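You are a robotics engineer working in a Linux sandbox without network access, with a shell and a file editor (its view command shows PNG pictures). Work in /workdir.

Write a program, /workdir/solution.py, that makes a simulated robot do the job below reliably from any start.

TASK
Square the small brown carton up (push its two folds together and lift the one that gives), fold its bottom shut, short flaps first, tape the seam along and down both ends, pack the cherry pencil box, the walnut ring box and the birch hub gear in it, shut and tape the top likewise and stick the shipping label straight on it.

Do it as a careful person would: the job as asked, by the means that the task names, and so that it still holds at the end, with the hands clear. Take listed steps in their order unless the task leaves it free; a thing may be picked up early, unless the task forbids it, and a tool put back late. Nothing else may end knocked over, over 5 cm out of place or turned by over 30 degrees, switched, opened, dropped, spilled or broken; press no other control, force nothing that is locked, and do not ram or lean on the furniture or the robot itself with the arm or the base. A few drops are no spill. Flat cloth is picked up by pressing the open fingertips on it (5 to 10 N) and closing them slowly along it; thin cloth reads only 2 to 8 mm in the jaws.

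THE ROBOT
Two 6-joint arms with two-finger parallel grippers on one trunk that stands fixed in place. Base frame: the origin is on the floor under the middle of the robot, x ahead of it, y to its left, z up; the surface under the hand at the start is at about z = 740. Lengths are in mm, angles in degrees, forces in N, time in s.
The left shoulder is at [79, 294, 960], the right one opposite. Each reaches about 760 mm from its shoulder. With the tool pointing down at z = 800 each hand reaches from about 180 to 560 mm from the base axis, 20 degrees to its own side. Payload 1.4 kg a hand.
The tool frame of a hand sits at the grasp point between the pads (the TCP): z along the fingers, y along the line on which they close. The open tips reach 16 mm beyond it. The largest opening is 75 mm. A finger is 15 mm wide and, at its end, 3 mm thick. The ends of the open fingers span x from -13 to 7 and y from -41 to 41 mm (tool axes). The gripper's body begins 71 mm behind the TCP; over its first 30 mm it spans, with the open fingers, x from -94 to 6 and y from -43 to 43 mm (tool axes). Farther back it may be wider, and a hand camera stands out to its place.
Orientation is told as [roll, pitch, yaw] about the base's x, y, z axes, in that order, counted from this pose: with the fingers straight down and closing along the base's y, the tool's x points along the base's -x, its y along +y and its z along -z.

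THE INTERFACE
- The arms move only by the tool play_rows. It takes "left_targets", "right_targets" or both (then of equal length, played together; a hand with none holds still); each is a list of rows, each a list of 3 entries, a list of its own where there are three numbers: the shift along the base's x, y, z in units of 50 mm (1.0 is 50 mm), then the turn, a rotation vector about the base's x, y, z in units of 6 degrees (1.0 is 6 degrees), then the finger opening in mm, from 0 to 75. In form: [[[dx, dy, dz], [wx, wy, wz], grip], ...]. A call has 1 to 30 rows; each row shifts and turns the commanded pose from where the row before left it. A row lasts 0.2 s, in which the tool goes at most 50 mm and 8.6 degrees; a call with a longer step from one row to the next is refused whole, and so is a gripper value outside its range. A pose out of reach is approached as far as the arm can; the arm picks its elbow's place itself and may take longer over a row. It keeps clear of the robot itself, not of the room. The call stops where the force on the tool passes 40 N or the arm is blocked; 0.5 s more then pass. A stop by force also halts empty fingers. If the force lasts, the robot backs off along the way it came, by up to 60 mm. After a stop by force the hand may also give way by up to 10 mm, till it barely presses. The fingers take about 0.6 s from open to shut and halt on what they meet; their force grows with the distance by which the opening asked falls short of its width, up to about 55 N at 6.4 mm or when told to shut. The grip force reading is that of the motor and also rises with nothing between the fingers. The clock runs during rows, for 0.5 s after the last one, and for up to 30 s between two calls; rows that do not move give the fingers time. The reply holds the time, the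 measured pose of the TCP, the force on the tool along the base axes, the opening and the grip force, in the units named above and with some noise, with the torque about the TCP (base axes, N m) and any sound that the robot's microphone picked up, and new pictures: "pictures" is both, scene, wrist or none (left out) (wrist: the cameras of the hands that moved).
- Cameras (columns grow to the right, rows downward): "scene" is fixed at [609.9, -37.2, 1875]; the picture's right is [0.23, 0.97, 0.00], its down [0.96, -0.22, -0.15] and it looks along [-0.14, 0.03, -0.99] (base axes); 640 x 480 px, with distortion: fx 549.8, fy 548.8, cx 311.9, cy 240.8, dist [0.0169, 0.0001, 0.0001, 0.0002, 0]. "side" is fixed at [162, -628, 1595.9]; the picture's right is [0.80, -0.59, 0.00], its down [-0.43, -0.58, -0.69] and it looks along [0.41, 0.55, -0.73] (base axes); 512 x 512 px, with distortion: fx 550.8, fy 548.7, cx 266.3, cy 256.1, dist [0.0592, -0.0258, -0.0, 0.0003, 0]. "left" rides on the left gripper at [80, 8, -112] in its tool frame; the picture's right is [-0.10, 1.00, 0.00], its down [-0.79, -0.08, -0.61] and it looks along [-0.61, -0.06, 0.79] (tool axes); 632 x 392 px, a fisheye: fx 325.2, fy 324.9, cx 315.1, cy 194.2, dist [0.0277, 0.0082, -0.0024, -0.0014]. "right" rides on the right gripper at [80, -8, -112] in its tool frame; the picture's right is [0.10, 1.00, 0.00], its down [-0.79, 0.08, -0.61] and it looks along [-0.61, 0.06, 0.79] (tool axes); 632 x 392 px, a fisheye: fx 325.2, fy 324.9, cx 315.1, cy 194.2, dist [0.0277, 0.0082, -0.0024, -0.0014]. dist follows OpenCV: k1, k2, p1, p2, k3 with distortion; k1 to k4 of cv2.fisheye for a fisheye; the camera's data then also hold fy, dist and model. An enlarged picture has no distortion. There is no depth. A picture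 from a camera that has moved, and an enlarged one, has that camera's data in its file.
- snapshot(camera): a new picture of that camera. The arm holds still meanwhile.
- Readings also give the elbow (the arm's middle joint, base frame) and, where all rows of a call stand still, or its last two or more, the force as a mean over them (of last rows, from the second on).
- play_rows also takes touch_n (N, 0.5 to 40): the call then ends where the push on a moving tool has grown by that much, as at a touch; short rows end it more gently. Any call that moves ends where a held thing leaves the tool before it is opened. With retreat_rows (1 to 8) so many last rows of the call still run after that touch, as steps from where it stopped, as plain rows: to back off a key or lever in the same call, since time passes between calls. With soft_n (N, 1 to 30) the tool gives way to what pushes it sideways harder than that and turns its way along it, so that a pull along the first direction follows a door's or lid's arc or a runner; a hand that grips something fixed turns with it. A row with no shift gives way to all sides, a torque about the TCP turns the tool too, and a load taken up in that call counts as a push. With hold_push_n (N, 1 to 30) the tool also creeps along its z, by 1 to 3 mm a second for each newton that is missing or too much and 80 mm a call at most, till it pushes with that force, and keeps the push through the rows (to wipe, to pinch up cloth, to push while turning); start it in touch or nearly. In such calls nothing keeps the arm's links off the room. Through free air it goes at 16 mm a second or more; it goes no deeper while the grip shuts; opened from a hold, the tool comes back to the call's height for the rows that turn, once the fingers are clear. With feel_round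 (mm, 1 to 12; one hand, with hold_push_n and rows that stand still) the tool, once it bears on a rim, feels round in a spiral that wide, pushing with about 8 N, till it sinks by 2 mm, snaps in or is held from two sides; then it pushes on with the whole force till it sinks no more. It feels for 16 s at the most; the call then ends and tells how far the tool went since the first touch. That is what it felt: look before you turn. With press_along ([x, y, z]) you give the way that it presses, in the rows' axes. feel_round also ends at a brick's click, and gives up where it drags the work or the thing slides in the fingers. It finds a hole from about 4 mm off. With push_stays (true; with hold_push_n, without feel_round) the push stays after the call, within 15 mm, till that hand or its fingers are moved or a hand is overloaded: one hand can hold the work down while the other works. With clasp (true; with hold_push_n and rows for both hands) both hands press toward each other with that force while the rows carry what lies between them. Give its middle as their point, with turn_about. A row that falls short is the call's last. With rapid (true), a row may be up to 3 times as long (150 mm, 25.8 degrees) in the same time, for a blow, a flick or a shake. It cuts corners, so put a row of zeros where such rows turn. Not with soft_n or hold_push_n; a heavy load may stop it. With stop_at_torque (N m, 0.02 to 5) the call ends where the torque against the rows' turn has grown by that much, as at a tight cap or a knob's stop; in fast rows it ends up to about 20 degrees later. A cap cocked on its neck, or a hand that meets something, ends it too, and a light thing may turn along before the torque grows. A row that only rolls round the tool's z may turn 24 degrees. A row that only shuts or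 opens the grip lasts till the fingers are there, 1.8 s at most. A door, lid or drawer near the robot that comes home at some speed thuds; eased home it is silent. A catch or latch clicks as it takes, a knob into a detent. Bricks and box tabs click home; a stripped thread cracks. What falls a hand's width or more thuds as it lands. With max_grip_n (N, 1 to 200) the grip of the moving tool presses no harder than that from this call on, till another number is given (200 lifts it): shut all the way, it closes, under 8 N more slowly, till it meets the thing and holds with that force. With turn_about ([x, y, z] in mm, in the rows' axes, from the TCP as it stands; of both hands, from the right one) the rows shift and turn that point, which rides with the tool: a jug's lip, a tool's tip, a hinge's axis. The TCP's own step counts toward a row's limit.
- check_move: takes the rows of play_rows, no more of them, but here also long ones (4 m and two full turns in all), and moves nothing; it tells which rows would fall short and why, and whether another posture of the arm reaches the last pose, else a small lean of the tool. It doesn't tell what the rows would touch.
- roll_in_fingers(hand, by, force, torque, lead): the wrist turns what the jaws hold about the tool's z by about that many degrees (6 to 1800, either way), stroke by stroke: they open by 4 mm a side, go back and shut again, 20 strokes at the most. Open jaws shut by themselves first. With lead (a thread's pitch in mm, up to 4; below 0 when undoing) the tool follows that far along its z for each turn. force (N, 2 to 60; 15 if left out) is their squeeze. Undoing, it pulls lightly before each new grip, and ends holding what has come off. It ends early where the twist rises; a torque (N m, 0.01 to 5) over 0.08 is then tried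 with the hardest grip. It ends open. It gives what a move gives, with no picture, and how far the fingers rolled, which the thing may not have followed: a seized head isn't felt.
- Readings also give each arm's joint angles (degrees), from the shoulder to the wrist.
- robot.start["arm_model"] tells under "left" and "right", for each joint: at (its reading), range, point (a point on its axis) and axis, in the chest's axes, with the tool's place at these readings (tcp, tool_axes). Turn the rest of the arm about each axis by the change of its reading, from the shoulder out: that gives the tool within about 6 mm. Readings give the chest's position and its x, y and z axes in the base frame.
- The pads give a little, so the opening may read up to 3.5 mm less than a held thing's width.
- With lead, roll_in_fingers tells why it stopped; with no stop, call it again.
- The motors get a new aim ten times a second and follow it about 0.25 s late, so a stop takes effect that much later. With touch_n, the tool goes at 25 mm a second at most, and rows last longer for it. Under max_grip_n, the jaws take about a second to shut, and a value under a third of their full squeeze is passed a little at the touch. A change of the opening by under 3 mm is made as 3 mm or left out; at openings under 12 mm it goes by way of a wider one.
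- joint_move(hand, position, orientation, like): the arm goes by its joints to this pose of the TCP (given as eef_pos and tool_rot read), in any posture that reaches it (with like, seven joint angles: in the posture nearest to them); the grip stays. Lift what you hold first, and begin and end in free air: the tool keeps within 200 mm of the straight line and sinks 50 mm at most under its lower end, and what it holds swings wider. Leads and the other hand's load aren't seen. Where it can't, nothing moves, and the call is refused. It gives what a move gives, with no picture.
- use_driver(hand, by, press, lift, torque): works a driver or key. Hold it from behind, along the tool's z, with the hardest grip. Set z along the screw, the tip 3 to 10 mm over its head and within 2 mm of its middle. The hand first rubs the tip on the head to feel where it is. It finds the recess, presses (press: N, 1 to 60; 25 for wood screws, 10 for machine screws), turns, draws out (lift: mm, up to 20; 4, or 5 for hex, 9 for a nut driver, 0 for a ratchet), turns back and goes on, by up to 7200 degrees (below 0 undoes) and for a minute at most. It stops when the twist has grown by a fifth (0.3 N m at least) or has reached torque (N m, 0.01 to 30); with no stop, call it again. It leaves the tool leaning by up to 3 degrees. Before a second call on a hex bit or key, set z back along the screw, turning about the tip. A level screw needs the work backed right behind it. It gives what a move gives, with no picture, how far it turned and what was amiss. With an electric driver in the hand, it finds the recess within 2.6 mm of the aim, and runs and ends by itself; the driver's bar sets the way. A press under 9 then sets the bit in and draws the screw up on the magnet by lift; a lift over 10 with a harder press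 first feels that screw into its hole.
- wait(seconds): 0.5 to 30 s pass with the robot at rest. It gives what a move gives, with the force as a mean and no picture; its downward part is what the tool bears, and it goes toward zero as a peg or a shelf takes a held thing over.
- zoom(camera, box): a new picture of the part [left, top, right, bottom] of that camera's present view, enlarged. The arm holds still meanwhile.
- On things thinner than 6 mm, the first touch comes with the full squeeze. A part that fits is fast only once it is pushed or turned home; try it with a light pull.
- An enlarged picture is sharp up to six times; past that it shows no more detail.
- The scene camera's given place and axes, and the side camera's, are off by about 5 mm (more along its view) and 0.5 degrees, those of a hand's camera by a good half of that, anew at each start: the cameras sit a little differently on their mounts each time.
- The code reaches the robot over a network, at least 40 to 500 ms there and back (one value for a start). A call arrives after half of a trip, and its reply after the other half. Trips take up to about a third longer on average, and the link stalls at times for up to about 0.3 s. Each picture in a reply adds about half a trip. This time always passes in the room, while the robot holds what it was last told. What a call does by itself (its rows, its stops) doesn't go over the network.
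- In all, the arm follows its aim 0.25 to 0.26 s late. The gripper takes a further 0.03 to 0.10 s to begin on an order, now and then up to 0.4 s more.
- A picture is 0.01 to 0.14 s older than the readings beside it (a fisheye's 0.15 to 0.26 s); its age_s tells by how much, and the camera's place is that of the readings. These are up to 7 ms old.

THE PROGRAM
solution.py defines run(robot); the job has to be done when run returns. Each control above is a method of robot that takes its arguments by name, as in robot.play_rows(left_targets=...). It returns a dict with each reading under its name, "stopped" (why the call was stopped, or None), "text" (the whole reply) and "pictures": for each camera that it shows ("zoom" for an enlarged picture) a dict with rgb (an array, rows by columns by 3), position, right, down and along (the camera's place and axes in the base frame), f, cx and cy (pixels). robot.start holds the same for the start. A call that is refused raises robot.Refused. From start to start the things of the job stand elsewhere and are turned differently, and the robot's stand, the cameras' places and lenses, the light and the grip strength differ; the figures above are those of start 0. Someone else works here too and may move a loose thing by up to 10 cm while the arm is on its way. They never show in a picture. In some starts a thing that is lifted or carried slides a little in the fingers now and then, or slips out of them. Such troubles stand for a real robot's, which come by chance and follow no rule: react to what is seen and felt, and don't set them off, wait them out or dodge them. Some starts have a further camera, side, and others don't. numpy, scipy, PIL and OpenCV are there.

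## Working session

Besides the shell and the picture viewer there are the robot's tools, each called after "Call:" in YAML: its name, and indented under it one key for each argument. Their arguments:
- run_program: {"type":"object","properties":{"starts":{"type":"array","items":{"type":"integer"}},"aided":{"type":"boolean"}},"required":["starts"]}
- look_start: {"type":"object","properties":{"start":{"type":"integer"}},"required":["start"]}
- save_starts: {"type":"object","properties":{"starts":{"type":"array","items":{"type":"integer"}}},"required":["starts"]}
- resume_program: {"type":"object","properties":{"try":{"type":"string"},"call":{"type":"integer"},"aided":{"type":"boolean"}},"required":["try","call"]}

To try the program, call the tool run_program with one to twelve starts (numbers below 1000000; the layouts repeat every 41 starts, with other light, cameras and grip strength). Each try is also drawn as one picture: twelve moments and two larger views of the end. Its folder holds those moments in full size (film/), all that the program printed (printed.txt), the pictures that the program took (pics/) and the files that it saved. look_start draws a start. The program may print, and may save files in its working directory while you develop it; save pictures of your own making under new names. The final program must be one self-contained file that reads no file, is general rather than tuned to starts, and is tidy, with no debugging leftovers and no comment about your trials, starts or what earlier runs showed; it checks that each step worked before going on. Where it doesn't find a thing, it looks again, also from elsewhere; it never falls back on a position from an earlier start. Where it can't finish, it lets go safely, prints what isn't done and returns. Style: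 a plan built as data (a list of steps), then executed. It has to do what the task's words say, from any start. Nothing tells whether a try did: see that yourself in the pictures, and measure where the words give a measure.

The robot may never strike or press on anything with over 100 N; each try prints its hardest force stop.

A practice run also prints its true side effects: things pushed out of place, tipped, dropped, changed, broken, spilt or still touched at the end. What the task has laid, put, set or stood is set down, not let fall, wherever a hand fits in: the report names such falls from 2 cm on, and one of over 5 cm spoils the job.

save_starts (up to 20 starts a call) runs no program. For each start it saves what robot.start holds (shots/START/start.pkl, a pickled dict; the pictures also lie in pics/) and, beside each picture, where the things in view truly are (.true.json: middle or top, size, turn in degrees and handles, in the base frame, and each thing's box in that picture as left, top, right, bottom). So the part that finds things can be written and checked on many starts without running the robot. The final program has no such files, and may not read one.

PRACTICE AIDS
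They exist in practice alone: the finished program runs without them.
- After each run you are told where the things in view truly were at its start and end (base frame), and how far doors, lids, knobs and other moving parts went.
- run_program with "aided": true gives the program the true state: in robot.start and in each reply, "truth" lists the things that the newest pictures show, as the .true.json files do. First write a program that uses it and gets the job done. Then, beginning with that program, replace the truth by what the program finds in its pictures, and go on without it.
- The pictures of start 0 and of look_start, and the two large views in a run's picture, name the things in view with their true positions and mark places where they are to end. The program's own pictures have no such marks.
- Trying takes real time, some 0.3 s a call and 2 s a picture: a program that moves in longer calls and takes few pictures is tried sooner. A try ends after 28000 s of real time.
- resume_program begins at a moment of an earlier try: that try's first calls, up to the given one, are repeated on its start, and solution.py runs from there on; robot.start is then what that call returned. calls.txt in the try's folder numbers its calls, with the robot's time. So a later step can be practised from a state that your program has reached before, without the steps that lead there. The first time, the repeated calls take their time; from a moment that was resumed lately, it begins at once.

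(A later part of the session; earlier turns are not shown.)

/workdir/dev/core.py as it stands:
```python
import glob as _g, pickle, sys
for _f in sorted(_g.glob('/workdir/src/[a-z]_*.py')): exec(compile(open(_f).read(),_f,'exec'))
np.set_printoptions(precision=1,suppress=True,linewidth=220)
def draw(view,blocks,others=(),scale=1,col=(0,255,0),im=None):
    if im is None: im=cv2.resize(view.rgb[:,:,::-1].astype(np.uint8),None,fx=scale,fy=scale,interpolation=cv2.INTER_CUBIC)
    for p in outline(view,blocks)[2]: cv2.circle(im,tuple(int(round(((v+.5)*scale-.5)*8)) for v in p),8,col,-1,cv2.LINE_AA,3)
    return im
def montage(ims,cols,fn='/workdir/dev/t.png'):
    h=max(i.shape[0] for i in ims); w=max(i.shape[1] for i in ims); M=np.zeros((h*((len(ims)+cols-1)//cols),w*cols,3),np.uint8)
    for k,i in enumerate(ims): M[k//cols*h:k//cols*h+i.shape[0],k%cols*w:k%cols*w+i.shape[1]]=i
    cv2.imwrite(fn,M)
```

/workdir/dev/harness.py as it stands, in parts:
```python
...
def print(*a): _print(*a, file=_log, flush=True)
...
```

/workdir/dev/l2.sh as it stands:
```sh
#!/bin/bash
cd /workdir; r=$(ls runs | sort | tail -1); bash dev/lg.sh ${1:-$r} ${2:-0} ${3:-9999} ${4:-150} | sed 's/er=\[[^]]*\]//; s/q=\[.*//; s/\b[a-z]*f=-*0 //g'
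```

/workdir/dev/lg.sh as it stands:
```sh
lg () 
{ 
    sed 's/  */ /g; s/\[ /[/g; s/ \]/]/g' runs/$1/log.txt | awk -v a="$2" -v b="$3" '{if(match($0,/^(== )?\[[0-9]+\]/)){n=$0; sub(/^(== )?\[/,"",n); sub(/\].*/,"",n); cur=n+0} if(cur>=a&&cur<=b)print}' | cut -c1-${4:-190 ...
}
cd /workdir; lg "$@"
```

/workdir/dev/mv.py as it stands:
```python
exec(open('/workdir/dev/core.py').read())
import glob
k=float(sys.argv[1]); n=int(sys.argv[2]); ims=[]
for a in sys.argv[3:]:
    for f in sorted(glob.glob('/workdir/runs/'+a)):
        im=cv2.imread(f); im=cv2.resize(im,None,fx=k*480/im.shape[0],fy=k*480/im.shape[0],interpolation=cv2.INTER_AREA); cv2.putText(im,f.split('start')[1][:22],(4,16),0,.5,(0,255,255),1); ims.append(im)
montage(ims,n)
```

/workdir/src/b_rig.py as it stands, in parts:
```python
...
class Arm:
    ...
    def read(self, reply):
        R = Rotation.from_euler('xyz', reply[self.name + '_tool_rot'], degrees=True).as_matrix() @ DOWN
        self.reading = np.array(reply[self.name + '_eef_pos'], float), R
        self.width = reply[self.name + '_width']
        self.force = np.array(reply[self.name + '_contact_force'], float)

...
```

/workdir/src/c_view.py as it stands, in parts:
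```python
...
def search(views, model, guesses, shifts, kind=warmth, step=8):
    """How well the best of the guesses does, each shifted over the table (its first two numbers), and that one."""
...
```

```bash
cd /workdir; bash dev/l2.sh 100_start46 330 600 190 | grep -v "^    [lr] p=" | head -90
```

```text
[331] tape gun True [415.3 -563.3 28.8] d=[-0.3 0.3 -0.1] cnt=[[40, 33], [95, 84]] |s|=0.4 true [418.0, -562.0, 769.0] 29.0
[336] grip t=545.2
 r p=[382.5 -602.3 749.9] e=[-0 -1.1 0.9]  F=[-3.6 5 1.8] w=21.8 
[338] gun in hand [2.2 2 -0 0] 57 39 [(0, 29.0)]
[342] gun in hand [0.1 1.9 0 3.7] 57 46 [(91, 105.0)]
 [351] >> ['heard: rip']
 beyond 0 -0.6766410872226475 [3.8 3.4 8.2]
 [353] >> ['heard: rip']
[354] wall [125.8 -1.7 -7.9] er [-0.1 0 -0.1] F [5.8 1.3 -8.7]
== [355] 11 tape the bottom's seam along and down both ends t=None
[358] over [104.8 0.4 25.4] er [0.9 -0.5 0.1] F [4.4 3.2 -0.5]
 [359] >> ['heard: rip']
 beyond 0 -0.667693852415141 [-0.6 -2.8 0.7]
 [361] >> ['heard: rip']
[362] top [56.5 -5.7 15.6] er [-0.2 -1.9 -0.9] F [3 0.9 3.7]
[367] edge t=590.8
 l p=[427.8 17.2 925.3] e=[1.6 -2.2 3.3]  F=[-1.5 -1.8 17.8] w=0.0 
 r p=[474.9 -103.8 932.8] e=[4.4 -10.8 2.3]  F=[3.4 0.1 1.8] w=21.8 
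 C [385.0, -119.0, 866.0] yaw -41.0 tilt 90 bbf=90 fbf=90 lbf=90 rbf=90 btf=-1 ltf=-1 bw=91 lw=89 rw=89
 [369] >> ['heard: snap, rip']
[370] end [-105.7 -0 15.9] er [-0 1.3 0.8] F [2.1 -2.1 -0.2]
[374] round [-125.2 2.3 -4.3] er [0.7 0.9 0] F [0.3 0.3 -1.2]
 [375] >> ['heard: rip']
 beyond 0 2.085600050149929 [2.2 -0.7 7.7]
[376] left [-125 0.9 -2.3] er [0.7 0.5 -0.3] F [-7.1 0.5 -3.3]
 C [387.0, -118.0, 866.0] yaw -41.0 tilt 90 bbf=90 fbf=90 lbf=90 rbf=90 btf=1 ltf=-1 bw=91 lw=89 rw=89
Could not tape the bottom's seam along and down both ends: the tape has been cut too soon.
 [381] >> ['heard: snap']
[402] fit True [437.7 -61.8 -41.3 88.6 83.7 89.4 86 92.9] d=[1.3 1.7 -0.3 0.3] cnt=[[218, 187], [169, 136], [192, 159]] |s|=2.0 err [-1.1 -1.1 0.5] -0.3
 C [387.0, -117.0, 866.0] yaw -41.0 tilt 90 bbf=90 fbf=90 lbf=90 rbf=90 rtf=1 lw=89 rw=89
[406] fit True [437.6 -61.9 -41.2 88.8 84 89.4 86.5 92.8] d=[-0.1 -0.1 0 0.1] cnt=[[174, 151], [105, 95]] |s|=1.8 err [-1 -1.3 0.5] -0.2
 C [387.0, -117.0, 866.0] yaw -41.0 tilt 90 bbf=90 fbf=90 lbf=90 rbf=90 btf=2 ltf=-1 bw=91 lw=89 rw=89
[412] tape gun True [416.7 -562.2 28.9] d=[1.3 1.1 0.2] cnt=[[49, 38], [86, 83]] |s|=0.6 true [419.0, -561.0, 769.0] 29.0
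[422] tape gun True [416.4 -562.2 28.9] d=[-0.3 -0 -0.1] cnt=[[41, 34], [94, 83]] |s|=0.3 true [419.0, -561.0, 769.0] 29.0
[429] grip t=692.0
 r p=[383.6 -599.7 748.2] e=[-0 0.5 -0.8]  F=[-1 2 -0.3] w=21.8 
[431] gun in hand [1.6 2.8 0.2 0] 57 37 [(0, 28.0)]
[435] gun in hand [-0.5 2.6 0.2 4] 57 42 [(91, 104.0)]
 [444] >> ['heard: rip']
 beyond 0 -2.735566234231979 [3.1 -0.6 3.7]
 [446] >> ['heard: rip']
[447] wall [126 -1.5 -6.5] er [0.2 -0.2 0] F [4.3 -0.2 -7.8]
[451] over [104.2 -2.7 19] er [0.4 -0.3 -0.1] F [4.3 4 -1.3]
 beyond 5 0.5132030436254809 [0.5 -8.5 -0.5]
[465] top [62.8 -2.2 15.2] er [0.2 -2.9 -1.1] F [3.8 2.9 5.4]
[470] edge t=751.1
 l p=[428.2 18.1 925.3] e=[0.4 -3 3.3]  F=[-0.2 -1.3 17.4] w=0.0 
 r p=[482.8 -104.5 932.2] e=[11.3 -13 1.7]  F=[4.6 -0.7 6.4] w=21.8 
 C [389.0, -118.0, 866.0] yaw -41.0 tilt 90 bbf=90 fbf=90 lbf=90 rbf=90 btf=2 ltf=-1 bw=91 lw=89 rw=89
 [472] >> ['heard: snap']
[473] end [-96.5 -4.1 14.1] er [-0.8 -0.4 0.3] F [0.7 -2 0.1]
[477] round [-122.1 -1.2 -5.7] er [0.4 0.5 -0.1] F [-0.1 -0.8 -1.5]
 [478] >> ['heard: rip']
 beyond 0 3.11044861145809 [1.6 -2.9 3.9]
[479] left [-125 -1.1 -6.1] er [0.5 0.7 -0.3] F [-7.8 -0.5 -3.2]
 C [390.0, -118.0, 866.0] yaw -41.0 tilt 90 bbf=90 fbf=90 lbf=90 rbf=90 btf=2 ltf=-1 bw=91 lw=89 rw=89
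Could not tape the bottom's seam along and down both ends: the tape has been cut too soon.
 [484] >> ['heard: snap']
[505] fit True [439.9 -63 -41.2 88.7 83 89.1 85.7 93.5] d=[2.3 -1.1 0 -0.1] cnt=[[219, 188], [170, 135], [172, 143]] |s|=1.5 err [-1.7 -1.4 0.5] -0.2
 C [390.0, -118.0, 866.0] yaw -41.0 tilt 90 bbf=90 fbf=90 lbf=90 rbf=90 rtf=1 lw=89 rw=89
[509] fit True [439.9 -63.1 -41.2 88.7 83.3 89.1 86.3 93] d=[-0.1 -0.1 0 0.1] cnt=[[173, 152], [108, 90]] |s|=1.5 err [-1.7 -1.6 0.5] -0.2
 C [390.0, -118.0, 866.0] yaw -41.0 tilt 90 bbf=90 fbf=90 lbf=90 rbf=90 btf=2 ltf=-1 bw=91 lw=89 rw=89
[515] tape gun True [418.1 -560.7 29.4] d=[1.7 1.5 0.6] cnt=[[51, 42], [85, 76]] |s|=0.4 true [420.0, -559.0, 769.0] 29.0
[523] tape gun True [418.3 -560.5 29.2] d=[0.2 0.2 -0.2] cnt=[[40, 32], [93, 73]] |s|=0.4 true [420.0, -559.0, 769.0] 29.0
[528] grip t=850.0
 r p=[386.5 -598.4 748.8] e=[0.7 0.2 -0.2]  F=[2.3 -2.7 -0.9] w=21.8 
[530] gun in hand [0.2 2.7 0.7 0] 58 39 [(0, 29.0)]
[534] gun in hand [-1 2.6 0.7 2.3] 57 39 [(91, 77.0)]
 [543] >> ['heard: rip']
 beyond 0 -3.8138803104729746 [6 1.1 7]
 [545] >> ['heard: rip']
[546] wall [125.8 1.7 -8.3] er [0.3 -0.3 -0] F [3.6 0.3 -7.6]
[550] over [103.2 2.9 24.1] er [0.8 -0.4 0.3] F [3.8 3.4 -1.5]
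 [551] >> ['heard: rip']
 beyond 0 2.2175680911710742 [-2.2 -6.6 -2.2]
 [553] >> ['heard: rip, rip']
[554] top [53.7 -4.7 15.2] er [-0.7 -2 -0.7] F [3.3 3.3 4.9]
[559] edge t=895.8
 l p=[428.8 17.2 922.9] e=[-1.2 -2.6 0.9]  F=[0.5 -1.7 19.5] w=0.0 
 r p=[476.5 -101 932.2] e=[2.7 -8.3 1.7]  F=[4 0.2 4.2] w=21.8 
 C [392.0, -121.0, 866.0] yaw -41.0 tilt 90 bbf=90 fbf=90 lbf=90 rbf=90 btf=1 ltf=-1 bw=91 lw=89 rw=89
 [561] >> ['heard: rip, rip, rip']
[562] end [-116.7 -0.7 6.9] er [-1.1 2.6 2.3] F [0.6 -2.2 -3.1]
[566] round [-128.9 2.8 1.2] er [1.5 1.3 0.2] F [-0.1 0.6 -2.2]
 [569] >> ['heard: snap']
 beyond 5 56.163188168312004 [16.6 -66.3 32.7]
Could not tape the bottom's seam along and down both ends: the roller does not bear on the carton.
== GAVE UP
```

```bash
cd /workdir; grep -c snap runs/100_start*/log.txt; for s in 45 49 57 58 60 64 70 72 78 79; do echo $s $(grep "snap" runs/100_start$s/log.txt | sed 's/ *\[\([0-9]*\)\].*/\1/') "|" $(grep -E "^\[[0-9]+\] (wall|left|down|22) " runs/100_start$s/log.txt | awk '{print $1 $2}'); done; grep snap runs/100_start46/log.txt | cut -c1-220
```

```text
runs/100_start45/log.txt:2
runs/100_start46/log.txt:5
runs/100_start49/log.txt:1
runs/100_start57/log.txt:2
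runs/100_start58/log.txt:2
runs/100_start60/log.txt:2
runs/100_start64/log.txt:2
runs/100_start65/log.txt:0
runs/100_start70/log.txt:1
runs/100_start72/log.txt:3
runs/100_start78/log.txt:2
runs/100_start79/log.txt:2
45 358 681 | [330]wall [352]left [356]down [359]22 [394]down [417]down [458]down [498]down [540]down [653]wall [675]left [679]down [682]22
49 316 | [288]wall [310]left [314]down [317]22 [352]down [378]down [423]down [460]down [497]down
57 364 682 | [336]wall [358]left [362]down [365]22 [398]down [419]down [458]down [499]down [540]down [654]wall [676]left [680]down [683]22
58 365 683 | [337]wall [359]left [363]down [366]22 [401]down [422]down [465]down [507]down [540]down [655]wall [677]left [681]down [684]22
60 342 681 | [314]wall [336]left [340]down [343]22 [378]down [403]down [448]down [493]down [533]down [653]wall [675]left [679]down [682]22
64 336 668 | [308]wall [330]left [334]down [337]22 [372]down [398]down [442]down [484]down [527]down [640]wall [662]left [666]down [669]22
70 335 | [307]wall [329]left [333]down [336]22
72 327 612 641 | [299]wall [321]left [325]down [328]22 [361]down [386]down [420]down [465]down [496]down [613]wall [635]left [639]down [642]22
78 325 645 | [297]wall [319]left [323]down [326]22 [359]down [384]down [427]down [469]down [500]down [617]wall [639]left [643]down [646]22
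79 369 706 | [341]wall [363]left [367]down [370]22 [403]down [429]down [471]down [514]down [560]down [678]wall [700]left [704]down [707]22
   [369] >> ['heard: snap, rip']
   [381] >> ['heard: snap']
   [472] >> ['heard: snap']
   [484] >> ['heard: snap']
   [569] >> ['heard: snap']
```

```bash
cd /workdir; ls runs/100_start46/*.png | tr '\n' ' '; python3 dev/mv.py 0.8 3 '100_start46/v35*wall.png' '100_start46/v36*top.png' '100_start46/v37*end.png' '100_start46/v37*left.png' '100_start46/v46*top.png' '100_start46/v47*end.png'
```

```text
runs/100_start46/film.png runs/100_start46/g338.png runs/100_start46/g338_raw.png runs/100_start46/g342.png runs/100_start46/g342_raw.png runs/100_start46/g431.png runs/100_start46/g431_raw.png runs/100_start46/g435.png runs/100_start46/g435_raw.png runs/100_start46/g530.png runs/100_start46/g530_raw.png runs/100_start46/g534.png runs/100_start46/g534_raw.png runs/100_start46/v355_wall.png runs/100_start46/v363_top.png runs/100_start46/v371_end.png runs/100_start46/v377_left.png runs/100_start46/v448_wall.png runs/100_start46/v466_top.png runs/100_start46/v474_end.png runs/100_start46/v480_left.png runs/100_start46/v547_wall.png runs/100_start46/v555_top.png runs/100_start46/v563_end.png 
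```

View /workdir/dev/t.png

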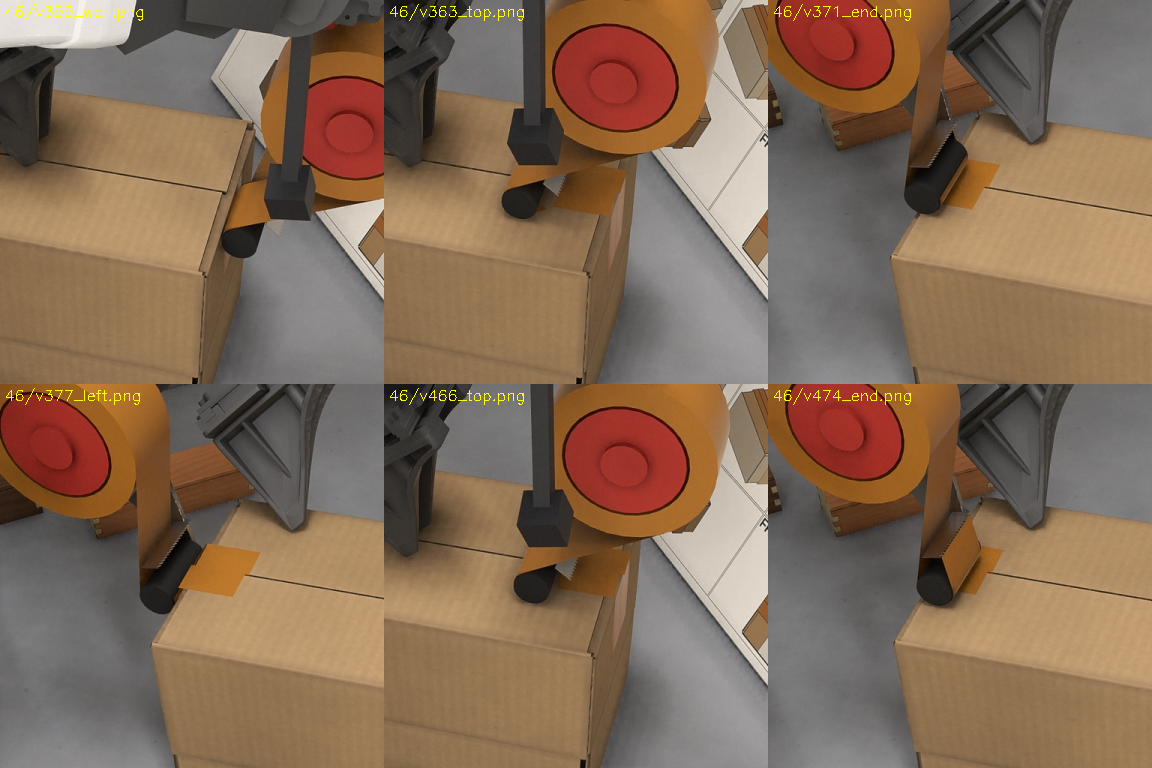

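```bash
cd /workdir; python3 - <<'E'
import re,glob
for f in sorted(glob.glob('runs/100_start*/log.txt'))+sorted(glob.glob('runs/097_start*/log.txt')):
    L=open(f).read().splitlines()
    for i,l in enumerate(L):
        if re.match(r'\[\d+\] top ',l):
            g=[x for x in L[:i] if 'gun in hand' in x][-1]; b=[x for x in L[:i] if 'beyond' in x][-1].split()
            j=next((k for k in range(i,len(L)) if re.match(r'\[\d+\] end ',L[k])),None)
            if j is None: continue
            h=' '.join(re.findall(r"heard: ([^']*)",' '.join(L[i:j])))
            print(f[5:8],f[14:16],re.search(r'\[[^\]]*\] 5|hand (\[[^\]]*\])',g)[1],b[1],b[2][:4],'|',l.split(' ',2)[2],'|',h.replace('rip','r'),'|',L[j].split(' ',2)[2])
E
```

```text
100 45 [-0.3 3.2 1.2 1.1] 0 3.72 | [60.2 4.1 13.8] er [0.4 -2.6 -1.2] F [2 2.3 5.3] | r, r, r | [-105.3 0.3 13.5] er [-0.1 -0.1 0.5] F [3.4 -2.1 0.1]
100 45 [1.2 3.5 1.4 1.7] 0 1.93 | [60.4 2.9 14.3] er [0.3 -2.1 -1.1] F [3.2 2.1 4.8] | r, r, r | [-104.9 0.2 14.5] er [-0.2 0 0.3] F [2.9 -2.7 0.9]
100 46 [0.1 1.9 0 3.7] 0 -0.6 | [56.5 -5.7 15.6] er [-0.2 -1.9 -0.9] F [3 0.9 3.7] | snap, r | [-105.7 -0 15.9] er [-0 1.3 0.8] F [2.1 -2.1 -0.2]
100 46 [-0.5 2.6 0.2 4] 5 0.51 | [62.8 -2.2 15.2] er [0.2 -2.9 -1.1] F [3.8 2.9 5.4] | snap | [-96.5 -4.1 14.1] er [-0.8 -0.4 0.3] F [0.7 -2 0.1]
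100 46 [-1 2.6 0.7 2.3] 0 2.21 | [53.7 -4.7 15.2] er [-0.7 -2 -0.7] F [3.3 3.3 4.9] | r, r, r | [-116.7 -0.7 6.9] er [-1.1 2.6 2.3] F [0.6 -2.2 -3.1]
100 49 [-0.3 1.2 1 1.9] 0 -1.6 | [60.1 -0.2 14.9] er [0.1 -2.4 -1] F [3.9 2.9 5.8] | r, r, r | [-106.4 -0.5 15.1] er [-0 0.4 0.2] F [0.2 -0.1 2.5]
100 57 [2.7 0.3 1.2 3.5] 0 2.95 | [56.5 -5.5 15.5] er [-0.4 -2 -0.9] F [3.6 3.1 5.4] | r, r, r | [-104.2 -2.7 15.9] er [-0.7 0.2 1.1] F [3.2 -4.1 -1.1]
100 57 [0.5 0.7 1.1 1.7] 0 0.75 | [59 2.7 14.9] er [0 -2.2 -0.9] F [3.4 2 5.5] | r, r, r | [-100.7 -0.7 15.3] er [-0.3 -0.7 0.2] F [3.3 -2.6 1.4]
100 58 [-3.5 -0.2 0.2 2.8] 0 0.69 | [61.3 -2.6 13.9] er [-0.1 -2.6 -1.1] F [3.2 2.7 4.9] | r, r, r | [-100.2 -1.9 14.3] er [-0.8 -0.4 0.7] F [2.9 -2.2 -0.3]
100 58 [1.8 0 0.3 4.2] 0 1.64 | [62.7 2.6 14.4] er [0.3 -2.8 -1.2] F [2.8 2.6 4.8] | r, r, r | [-102.2 -2.3 14.3] er [-0.5 -0.7 0.4] F [3.7 -2.9 0.8]
100 60 [2.4 1.6 0 -0.6] 0 0.09 | [60.1 1.9 14] er [0 -1.9 -0.9] F [4.3 2.6 7.1] | r, r, r | [-101.7 -3.2 13.4] er [-0.6 -0.5 0.1] F [1.9 -0.3 3.1]
100 60 [-0.5 1 0.3 0.7] 0 1.89 | [60.8 1.8 14.2] er [0.1 -2.2 -0.9] F [3.4 2.8 5] | r, r, r | [-97.3 -0.1 13.8] er [-0.3 -0.5 0.3] F [3.2 -3.5 2.2]
100 64 [2.4 1.7 -0.4 5.1] 0 1.63 | [57.7 3.5 15] er [0.1 -1.9 -1.3] F [2.9 2 6.2] | r, r, r | [-102.3 -0.2 16.3] er [-0.5 -0.5 -0.1] F [3.8 -3.2 -0.3]
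100 64 [-1.5 2.5 -0.6 2.7] 0 0.90 | [54.4 1.9 14.1] er [0.3 -1.9 -0.9] F [3.7 2.7 4.6] | r, r, r | [-98.8 -3.6 14.8] er [-0.4 -0.4 0.1] F [3.5 -2.4 2.3]
100 70 [0.8 0.6 0.8 0.9] 0 2.08 | [61.3 2.1 13.9] er [0.5 -2.3 -0.9] F [4 2.4 6.6] | r, r, r | [-101.2 -3.8 13.7] er [-0.7 -0.7 -0.1] F [2.3 -2.2 1.9]
100 72 [5.8 1.3 0.2 3.4] 0 2.19 | [62.2 0.4 13.7] er [0.2 -2.5 -1.5] F [3.9 2 6.9] | r, r, r | [-104.3 0.5 14] er [0.2 0.4 0.4] F [0.8 -0.2 3.2]
100 72 [-0.1 1.3 0.4 2.7] 0 -2.3 | [61.4 1.9 14.5] er [0.2 -2.1 -0.8] F [2.9 2.3 5.6] | r, r, r | [-101.9 0.3 14] er [-0.1 -0.2 0.3] F [2.9 -3.3 1.6]
100 78 [-1.1 2 -0.3 3.3] 0 0.00 | [59.5 0.1 14.4] er [0.2 -2 -1.2] F [4 2.8 6.6] | r, r, r | [-101.3 0.5 15.5] er [-0.3 -0.4 0.3] F [2.6 -3.7 -0.1]
100 78 [-1 1.7 -0 3.5] 0 0.23 | [60.3 1.7 14.5] er [0.4 -2.2 -1.1] F [3.5 1.4 5] | r, r, r | [-98.5 -1.6 16.2] er [-0.5 -1.2 0.1] F [3.6 -3.1 1.7]
100 79 [1.3 -1 0.4 4.7] 0 0.86 | [63.4 2.4 14.3] er [0.5 -3 -1] F [4.2 2.5 6.1] | r, r, r | [-102.6 -3.5 15.3] er [0.1 -0.1 -0.1] F [3.4 -2.6 -0.2]
100 79 [-1.8 -1.2 -0.5 3.4] 0 1.31 | [63.9 3.5 14.4] er [0.6 -2.9 -1] F [4 2.6 5.5] | r, r, r | [-100.6 -3.2 14.4] er [-0.3 -0.5 0.1] F [2.9 -2.6 2.5]
097 44 [-2.5 -0.8 -0 2.4] 0 -0.0 | [61.6 2.5 14.7] er [0.5 -2.6 -1.1] F [3.9 1.9 6] | r, r, r | [-101.9 -1.8 18.4] er [0 -1 -0.1] F [3.1 -1.2 2.5]
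097 44 [-2.8 -0.5 0.5 1.4] 0 3.33 | [65.5 2.3 14.4] er [0.4 -3.2 -1] F [3.1 3 5.1] | r, r, r | [-102.5 -2.1 15.5] er [-0.3 -0.9 -0.1] F [2.1 -2.9 1.5]
097 46 [-0.2 2.2 -0.1 3.9] 0 -1.1 | [60.2 0.7 14.2] er [0.5 -2.4 -0.8] F [2.2 1.5 4.7] | r, r, r | [-100.8 1.4 14.9] er [-0.6 -0.4 0.4] F [0.4 0.1 1.8]
097 46 [0.7 3.1 0.5 3.1] 0 -0.5 | [62.3 2.2 14.7] er [0.5 -2.6 -1.5] F [3.6 2.2 4.6] | r, r, r | [-98.3 -0.8 16.4] er [-0.5 -0.7 0] F [2.6 -2.6 1.1]
097 51 [1 -0.1 1.5 -0.1] 0 0.76 | [62.2 4.4 14.5] er [0.4 -2.4 -1.4] F [3.6 1.7 5.6] | r, r, r | [-101.7 -2.3 17.1] er [-0.1 -0.7 -0.3] F [3.2 -2.7 0.4]
097 51 [4.9 0.5 0.3 3.9] 0 -0.4 | [64.3 5.6 14.6] er [0.5 -2.7 -1.4] F [3.4 2.3 4.5] | r, r, r | [-104.4 -0.3 18.3] er [0.3 -0.3 -0.3] F [2.9 -2.9 3]
097 55 [-0.6 2.3 1.4 -0.7] 0 2.30 | [58.6 2.2 14.2] er [0.3 -2.2 -1] F [4.2 2.8 6.6] | r, r, r | [-103.1 -2 14.1] er [-0 -0.4 0.1] F [2.4 -3.6 1.5]
097 55 [-0.1 2 1.4 1.8] 0 0.40 | [62.3 4.5 14.9] er [0.7 -2.9 -0.8] F [3.7 2.9 4.8] | r, r, r | [-102.5 -1.3 16.4] er [0 -0.7 0.6] F [2.4 -3.1 3]
097 58 [-2.2 0.5 0 2] 0 0.55 | [62.5 4.2 14] er [0.4 -2.4 -1.1] F [4.6 1.9 6] | r, r, r | [-111.1 3 12.8] er [-0 1 0.8] F [1.9 0.7 2.9]
097 61 [-1 1.1 1.2 -2.6] 0 4.73 | [60.1 3.6 14.3] er [0.8 -2.3 -1.2] F [3.2 1.3 5] | r, r, r | [-105.6 3.8 15.7] er [1 0.6 0.5] F [2.5 0.4 3.3]
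097 61 [1.1 0.7 0.5 -3] 0 4.58 | [59.2 0.3 14.5] er [0.4 -2.1 -1.3] F [3.3 2.2 5.7] | r, r, r | [-99.4 -0.1 14.6] er [-0.2 -0.5 0.3] F [2.4 -3.6 1.9]
097 64 [1 1.8 -0 4.1] 0 -0.1 | [58.9 -2.6 15] er [0.1 -2.4 -1.4] F [4.6 2.1 6.7] | r, r, r | [-102.8 -10.2 18.6] er [-2 -3.1 1.8] F [2.5 -2.8 -0.7]
097 69 [1.1 -0.2 0.8 -2.5] 0 3.69 | [62.9 3.1 13.9] er [0.6 -2.6 -1.3] F [3.9 2.3 7.4] | r, r, r | [-98.9 -3.4 13] er [-1.2 -1.5 0.3] F [2.6 -0.8 2.5]
097 69 [1.6 -0.1 1.2 -2.3] 0 3.62 | [63 1.1 14.5] er [0.4 -2.7 -0.8] F [3.7 3.2 3.5] | r, r, r | [-101.6 -0.8 14.7] er [-0.7 -1 0.5] F [2.1 -3.1 2]
097 72 [-0.9 1.3 0.4 2.7] 0 0.56 | [55.7 1.9 15.1] er [0.4 -2 -0.8] F [4.3 2.5 4.5] | r r, r, r | [-124.7 5.6 -2.3] er [0 3.8 1.2] F [-0.4 -0.7 -2.6]
097 72 [-0.3 1.5 0.4 2.9] 0 -0.0 | [56.6 2.3 14.5] er [0 -1.7 -0.9] F [2.3 2.4 4.8] | r, r, r | [-104 1.8 14.6] er [-0.6 -0.5 0.2] F [3.2 -4.5 1.2]
097 77 [0.9 0.9 1.6 -3.1] 0 3.31 | [64 4.7 14.4] er [0.9 -2.8 -1.2] F [4.5 1.8 5] | r, r, r | [-103.9 1.8 12.4] er [-0.3 -0.2 0.5] F [0.5 -1.2 2]
097 77 [1.9 0.9 1.3 -1.8] 0 1.18 | [55.3 2.1 14.3] er [-0 -1.6 -0.5] F [3.6 2.9 5.7] | r, r, r | [-104.2 3.6 15.1] er [-0.8 -0.5 1] F [3.1 -1.8 2.1]
097 79 [-0.8 -0.4 0.7 2.1] 0 0.74 | [62.2 2.2 14.3] er [0.5 -2.9 -1.2] F [2.9 1.3 6.8] | r, r, r | [-98.4 -2.2 15.2] er [-0.7 -0.8 -0.2] F [2.8 -3 -1.5]
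```

```bash
cd /workdir; bash dev/l2.sh 100_start49 504 620 200 | head -100
```

```text
== [504] 18 fold the top shut, short flaps first, and start the tape t=None
[509] fit True [423.5 0.2 -81 90.1 -1.1 0.3 1.5 0.4] d=[1.4 -0.4 0.9 0.9] cnt=[[194, 165], [96, 96]] |s|=1.0 err [-3 1.3 0.5] -0.0
 C [502.0, 11.0, 793.0] yaw -81.0 tilt 90 bbf=90 fbf=90 rbf=90 btf=1 ltf=-1 rtf=1 bw=90 lw=90 rw=90
[513] pinch t=935.8
 r p=[446.9 -109 887.1] e=[0.1 -0.3 -0.9]  F=[-2.9 -1.1 0.4] w=2.6 
 C [485.0, 6.0, 792.0] yaw -39.0 tilt 86 bbf=90 fbf=90 lbf=90 rbf=90 btf=1 ltf=-1 bw=90 rw=90
[521] fit True [430.4 -56.1 -39.3 89.7 -1.7 0.6 1.6 -0.3] d=[-1.6 -1.1 -0.3 -0.4] cnt=[[265, 207], [102, 101]] |s|=3.0 err [-2.8 -0.2 0.5] -0.3
 C [482.0, 3.0, 793.0] yaw -39.0 tilt 90 bbf=90 fbf=90 rbf=90 btf=1 ltf=-1 bw=90 lw=90 rw=90
[527] fit True [430.5 -56.5 -39.1 90.2 -1.3 1.1 1.9 -0.4] d=[0 -0.4 0.2 0.5] cnt=[[230, 192], [136, 107], [118, 110]] |s|=1.5 err [-3.4 -0.1 0.5] -0.1
 C [482.0, 3.0, 793.0] yaw -39.0 tilt 90 lbf=90 rbf=90 btf=1 ltf=-1 bw=90 lw=90 rw=90
[529] 92 t=966.3
 l p=[387.9 -20.6 838] e=[-4.4 4.7 -6.1]  F=[-0.5 -0.4 5.4] w=0.0 
 r p=[477.4 -96.7 836.8] e=[-2.2 -13 -7.7]  F=[-6.3 -2.4 3.3] w=0.0 
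 C [482.0, 3.0, 792.0] yaw -39.0 tilt 90 bbf=90 lbf=90 rbf=90 btf=1 ltf=100 rtf=102 bw=90 lw=90 rw=90
[531] 156 t=969.7
 l p=[360 1.5 779.4] e=[-10 8.7 -7.6]  F=[-2 1.8 1] w=0.0 
 r p=[476 -91.4 840] e=[-3.6 -7.6 -4.5]  F=[-2 -0.9 0.1] w=0.0 
 C [481.0, 7.0, 792.0] yaw -39.0 tilt 90 bbf=90 fbf=90 lbf=90 rbf=90 btf=1 ltf=165 rtf=100 lw=90 rw=90
[538] fit True [429.6 -52.6 -39 90 88 90 1.6 -0.7] d=[-0.9 4 0.1 -0.1] cnt=[[224, 165], [110, 103]] |s|=1.2 err [-3.4 -0.1 1.5] 0.0
 C [481.0, 7.0, 792.0] yaw -39.0 tilt 90 bbf=90 fbf=90 rbf=90 btf=1 ltf=90 rtf=98 bw=90 lw=90 rw=90
[542] pinch t=988.2
 l p=[410.1 64.9 892.9] e=[2.9 0.3 0.9]  F=[2.6 -1.2 2.2] w=2.6 
[546] far t=996.9
 l p=[383.6 30.4 868.1] e=[3.7 -0.5 2.3]  F=[0.5 0.7 6.3] w=2.6 
 r p=[489.6 -125 949] e=[2 0.2 0.7]  F=[4.4 1.6 1.6] w=0.0 
 C [483.0, 10.0, 793.0] yaw -38.0 tilt 90 bbf=90 fbf=90 lbf=90 btf=1 ftf=64 ltf=89 rtf=88 bw=90 lw=90 rw=90
[551] fit True [433.1 -49.9 -38.1 90 88 88 1.3 64.6] d=[3.5 2.7 0.9 -0] cnt=[[249, 185], [130, 121]] |s|=1.1 err [-2.8 0.4 0.5] -0.1
 C [483.0, 10.0, 793.0] yaw -38.0 tilt 90 bbf=90 fbf=90 lbf=90 rbf=90 btf=1 ftf=64 ltf=89 rtf=88 bw=90 lw=90
[554] push 8.5 skew 0 t=1008.9
 l p=[384.1 30 867.5] e=[1.9 -2.8 1.7]  F=[6.4 5.7 4.5] w=2.6 
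 r p=[399.4 -100.3 898.4] e=[5.9 0.2 -2.6]  F=[-8.9 -6.5 0] w=0.0 
[557] fit True [433.1 -48.2 -37.4 88.8 88 87.9 34.2 66.7] d=[0.1 1.7 0.7 -1.2] cnt=[[166, 140], [90, 83]] |s|=0.6 err [-2.3 0.7 1.5] -0.4
 C [483.0, 11.0, 792.0] yaw -37.0 tilt 90 bbf=90 fbf=90 lbf=90 btf=31 ftf=64 ltf=89 rtf=88 bw=90 lw=90 rw=90
[558] near 59.09644830447657 t=1015.1
 l p=[392.9 44.1 874.2] e=[5.6 4.8 -3.1]  F=[7.7 -0.4 -0.4] w=3.3 
 r p=[424.1 -71.7 900.8] e=[4.6 5 25.4]  F=[-7.5 -7.3 13.9] w=0.0 
 C [485.0, 19.0, 791.0] yaw -35.0 tilt 80 bbf=90 fbf=90 lbf=90 btf=46 ftf=62 ltf=89 rtf=88 bw=90 lw=90 rw=90
Could not fold the top shut, short flaps first, and start the tape: the near flap is stuck.
[577] fit True [434.1 -48.5 -36.7 90 79.5 88.8 28.3 38] d=[1 -0.3 0.6 1.1] cnt=[[256, 217], [176, 142], [121, 114]] |s|=1.9 err [-3.2 -0.1 0.5] -0.7
 C [483.0, 13.0, 793.0] yaw -36.0 tilt 90 bbf=90 rbf=90 btf=23 ftf=36 ltf=89 rtf=86 bw=90 lw=90 rw=90
[581] fit True [434 -48.7 -36.5 89.8 79.6 88.8 27.8 35.1] d=[-0 -0.3 0.2 -0.2] cnt=[[260, 220], [176, 159]] |s|=1.2 err [-3.2 -0.4 0.5] -0.5
 C [483.0, 13.0, 793.0] yaw -36.0 tilt 90 bbf=90 fbf=90 lbf=90 rbf=90 btf=23 ftf=36 ltf=89 rtf=86 bw=90 lw=90
[587] pinch t=1070.3
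 l p=[392.2 42.4 885.5] e=[2 -2.1 2.3]  F=[1.5 -1.2 0.2] w=2.5 
[588] far t=1072.7
 l p=[382.7 29.2 868.1] e=[1.5 -3.1 2.3]  F=[-2.4 0.9 6.6] w=2.5 
 r p=[332.1 -346.7 1057] e=[0.4 -0.7 -0.2]  F=[0.9 -0.8 0.9] w=0.0 
 C [483.0, 11.0, 792.0] yaw -36.0 tilt 90 bbf=90 fbf=90 lbf=90 rbf=90 btf=23 ftf=64 ltf=89 rtf=88 bw=90 lw=90
[593] fit True [433.7 -50 -36.2 89.2 79.9 88 26 66.1] d=[-0.4 -1.3 0.3 -0.5] cnt=[[174, 142], [92, 85]] |s|=0.8 err [-3.3 0.1 1.5] -0.2
 C [483.0, 11.0, 792.0] yaw -36.0 tilt 90 bbf=90 fbf=90 lbf=90 rbf=90 btf=23 ftf=64 ltf=89 rtf=88 bw=90 lw=90
[596] push 8.5 skew 0 t=1085.4
 l p=[385.1 30.4 871] e=[2.4 -2.3 0.2]  F=[4.3 2 -0.1] w=2.8 
 r p=[407.4 -80.5 891.3] e=[-3.1 1.8 4.6]  F=[-8.8 -8.1 8.4] w=0.0 
[599] fit True [435.1 -48.9 -35.8 89.1 79.9 88 47.8 66.3] d=[1.4 1.1 0.4 -0.1] cnt=[[157, 106], [88, 79]] |s|=0.6 err [-2.2 0.4 1.5] 0.2
 C [483.0, 12.0, 792.0] yaw -36.0 tilt 89 bbf=90 fbf=90 lbf=90 btf=47 ftf=61 ltf=89 rtf=88 bw=90 lw=90 rw=90
[600] near 68.82970406484242 t=1091.9
 l p=[393 41 875.9] e=[6.5 3.1 -2.6]  F=[6.6 0.7 -0.3] w=3.1 
 r p=[420.1 -68 899.6] e=[-4.9 6.9 31.3]  F=[-10.9 -8.7 17.3] w=0.0 
 C [485.0, 16.0, 791.0] yaw -34.0 tilt 82 bbf=90 fbf=90 lbf=90 btf=47 ftf=58 ltf=89 rtf=88 bw=90 lw=90 rw=90
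Could not fold the top shut, short flaps first, and start the tape: the near flap is stuck.
[619] fit True [437.2 -53.3 -35.5 90.2 82.6 87.5 31.4 38] d=[2.1 -4.4 0.3 1.1] cnt=[[256, 215], [160, 135], [120, 113]] |s|=1.8 err [-3.5 0.1 0.5] -0.5
 C [485.0, 9.0, 793.0] yaw -35.0 tilt 90 bbf=90 rbf=90 btf=25 ftf=36 ltf=89 rtf=86 bw=90 lw=90 rw=90
```

```bash
cd /workdir; bash dev/l2.sh 100_start65 100 180 220 | head -40; bash dev/l2.sh 100_start70 335 400 220 | head -30
```

```text
[102] fit True [437.6 -30.7 -86 2 0 0 0 0] d=[0.1 -0.1 -0 0] cnt=[[204, 186], [83, 83], [79, 71]] |s|=1.3 err [-2.6 0.1 -0.5] -0.0
 C [435.0, 44.0, 742.0] yaw -86.0 tilt 0 bw=178 lw=2 rw=2
touch left -2.715201131101594
touch right -1.0735066756565175
[106] pushed t=206.6
 l p=[425.5 167.2 743.2] e=[0.6 1.3 1.4]  F=[1.4 4.3 14] w=0.0 
 r p=[453.2 -209.3 745.5] e=[3.3 -1 2]  F=[-4.6 -15.8 1.3] w=0.0 
[108] up t=214.9
 l p=[425.3 166.9 742.9] e=[0.4 1 1.1]  F=[-2.1 7.1 19.6] w=0.0 
 r p=[439.7 -74.1 877.7] e=[-1 1.8 3.8]  F=[5.3 -1.3 0.7] w=0.0 
 C [434.0, 51.0, 746.0] yaw -86.0 tilt 1 bw=94 lw=86 rw=86
[116] fit True [434.7 -11.7 -86.3 31.3 0.4 0.3 -0.2 0.3] d=[-1.8 2.7 -0.2 5.3] cnt=[[199, 180], [81, 45], [83, 80]] |s|=1.6 err [-2.5 1.2 -0.5] -0.3
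 C [433.0, 51.0, 742.0] yaw -86.0 tilt 0 bw=149 lw=31 rw=31
== [116] 5 stand it bottom up t=None
[121] fit True [434.3 -11.8 -86.3 31.9 0.5 0.8 -0.3 -0] d=[-0.4 -0.1 -0.1 0.6] cnt=[[166, 147], [44, 44]] |s|=0.9 err [-2.8 0.7 -0.5] -0.3
 C [433.0, 51.0, 742.0] yaw -86.0 tilt 0 bw=149 lw=31 rw=31
[124] pinch t=242.7
 l p=[341.3 -46.5 846.9] e=[5 -4.7 7.5]  F=[1.2 0.1 -2.6] w=2.7 
 r p=[336.4 -350.8 1056.3] e=[-0.4 0.3 -0.1]  F=[1.6 1 1.6] w=0.0 
Could not stand it bottom up: the left arm cannot reach there.
[132] fit False [434.3 -11.8 -86.3 31.9 0.5 0.8 -0.3 -0] d=[0 0 0 0] cnt=[[191, 30]] |s|=0.7 err [59.2 -5.3 -124.5] -11.3
 C [371.0, 57.0, 866.0] yaw -75.0 tilt 90 bbf=-7 ltf=-1 rtf=1 bw=152 lw=28 rw=28
[136] fit False [434.3 -11.8 -86.3 31.9 0.5 0.8 -0.3 -0] d=[0 0 0 0] cnt=[[121, 20], [184, 29]] |s|=0.2 err [59.2 -5.3 -124.5] -11.3
 C [371.0, 57.0, 866.0] yaw -75.0 tilt 90 bbf=-7 ftf=1 ltf=-1 bw=152 lw=28 rw=28
[140] fit False [434.3 -11.8 -86.3 31.9 0.5 0.8 -0.3 -0] d=[0 0 0 0] cnt=[[133, 65], [219, 36]] |s|=1.7 err [59.2 -5.3 -124.5] -11.3
 C [371.0, 57.0, 866.0] yaw -75.0 tilt 90 bbf=-7 ftf=1 ltf=-1 rtf=1 bw=152 lw=28 rw=28
[144] fit False [434.3 -11.8 -86.3 31.9 0.5 0.8 -0.3 -0] d=[0 0 0 0] cnt=[[86, 0], [99, 30]] |s|=0.5 err [50.2 7.7 -124.5] -11.3
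 C [380.0, 44.0, 866.0] yaw -75.0 tilt 90 bbf=-7 fbf=1 ftf=1 ltf=-1 rtf=1 bw=152 lw=28 rw=28
[148] fit False [434.3 -11.8 -86.3 31.9 0.5 0.8 -0.3 -0] d=[0 0 0 0] cnt=[[138, 32], [74, 23]] |s|=0.7 err [50.2 7.7 -124.5] -11.3
 C [380.0, 44.0, 866.0] yaw -75.0 tilt 90 bbf=-7 fbf=1 ftf=1 rtf=1 bw=152 lw=28 rw=28
Could not stand it bottom up: the carton is not to be seen.
[154] fit False [434.3 -11.8 -86.3 31.9 0.5 0.8 -0.3 -0] d=[0 0 0 0] cnt=[[191, 36]] |s|=0.2 err [50.2 7.7 -124.5] -11.3
 C [380.0, 44.0, 866.0] yaw -75.0 tilt 90 bbf=-7 fbf=1 ltf=-1 rtf=1 bw=152 lw=28 rw=28
[158] fit False [434.3 -11.8 -86.3 31.9 0.5 0.8 -0.3 -0] d=[0 0 0 0] cnt=[[101, 25], [191, 37]] |s|=0.4 err [50.2 7.7 -124.5] -11.3
 C [380.0, 44.0, 866.0] yaw -75.0 tilt 90 bbf=-7 fbf=1 ftf=1 ltf=-1 bw=152 lw=28 rw=28
[162] fit False [434.3 -11.8 -86.3 31.9 0.5 0.8 -0.3 -0] d=[0 0 0 0] cnt=[[129, 85], [216, 32]] |s|=1.3 err [50.2 7.7 -124.5] -11.3
 C [380.0, 44.0, 866.0] yaw -75.0 tilt 90 bbf=-7 fbf=1 ftf=1 ltf=-1 rtf=1 bw=152 lw=28 rw=28
[166] fit False [434.3 -11.8 -86.3 31.9 0.5 0.8 -0.3 -0] d=[0 0 0 0] cnt=[[88, 0], [98, 30]] |s|=0.5 err [50.2 7.7 -124.5] -11.3
 C [380.0, 44.0, 866.0] yaw -75.0 tilt 90 bbf=-7 fbf=1 ftf=1 ltf=-1 rtf=1 bw=152 lw=28 rw=28
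[170] fit False [434.3 -11.8 -86.3 31.9 0.5 0.8 -0.3 -0] d=[0 0 0 0] cnt=[[131, 14], [63, 26]] |s|=1.0 err [50.2 7.7 -124.5] -11.3
[336] 22 [-139.4 -2.3 -52.6] er [-0.3 0.1 0.3] F [-2.7 4.7 -3.2]
 C [376.0, -93.0, 866.0] yaw -42.0 tilt 90 bbf=90 fbf=90 lbf=91 rbf=90 btf=2 ltf=-1 bw=92 lw=88 rw=88
== [339] 12 lay the tape gun down t=None
== [350] 13 see that the bottom stays shut t=703.0
[352] fit True [425.1 -38 -41.9 86.4 90 89.8 47.4 89.7] d=[0.6 3.1 0.1 -1.3] cnt=[[247, 213]] |s|=0.7 err [-5.5 1.4 0.5] 0.1
 C [376.0, -93.0, 866.0] yaw -42.0 tilt 90 bbf=90 fbf=90 lbf=91 rbf=90 ftf=2 rtf=1 lw=88 rw=88
Could not see that the bottom stays shut: the flaps have sprung open.
[364] fit True [425.7 -38.5 -42 87 84.1 87.2 46.2 87.8] d=[0.7 -0.5 -0.1 0.7] cnt=[[240, 204], [170, 117], [157, 147]] |s|=1.6 err [-4.3 0.3 0.5] 0.0
 C [376.0, -93.0, 866.0] yaw -42.0 tilt 90 bbf=90 fbf=90 lbf=91 rbf=90 ftf=2 rtf=1 lw=88 rw=88
[366] fit True [425 -38.1 -41.9 86.4 84.1 87.1 45.6 87.8] d=[-0.8 0.4 0.1 -0.6] cnt=[[244, 211]] |s|=0.4 err [-5.5 1.2 0.5] 0.1
 C [376.0, -93.0, 866.0] yaw -42.0 tilt 90 bbf=90 fbf=90 lbf=91 rbf=90 ftf=2 bw=92 lw=88 rw=88
Could not see that the bottom stays shut: the flaps have sprung open.
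[378] fit True [425.7 -38.5 -42 86.9 83.9 86.5 46 87.3] d=[0.7 -0.4 -0 0.5] cnt=[[242, 206], [168, 117], [158, 148]] |s|=1.3 err [-4.4 0.4 0.5] 0.0
 C [376.0, -93.0, 866.0] yaw -42.0 tilt 90 bbf=90 fbf=90 lbf=91 rbf=90 ftf=2 rtf=1 lw=88 rw=88
[380] fit True [424.9 -38.2 -41.9 86.4 83.9 86.4 45.3 87.2] d=[-0.7 0.3 0.1 -0.6] cnt=[[242, 209]] |s|=0.4 err [-5.5 1.1 0.5] 0.1
 C [376.0, -93.0, 866.0] yaw -42.0 tilt 90 bbf=90 fbf=90 lbf=91 rbf=90 ftf=2 rtf=1 lw=88 rw=88
Could not see that the bottom stays shut: the flaps have sprung open.
== GAVE UP
```

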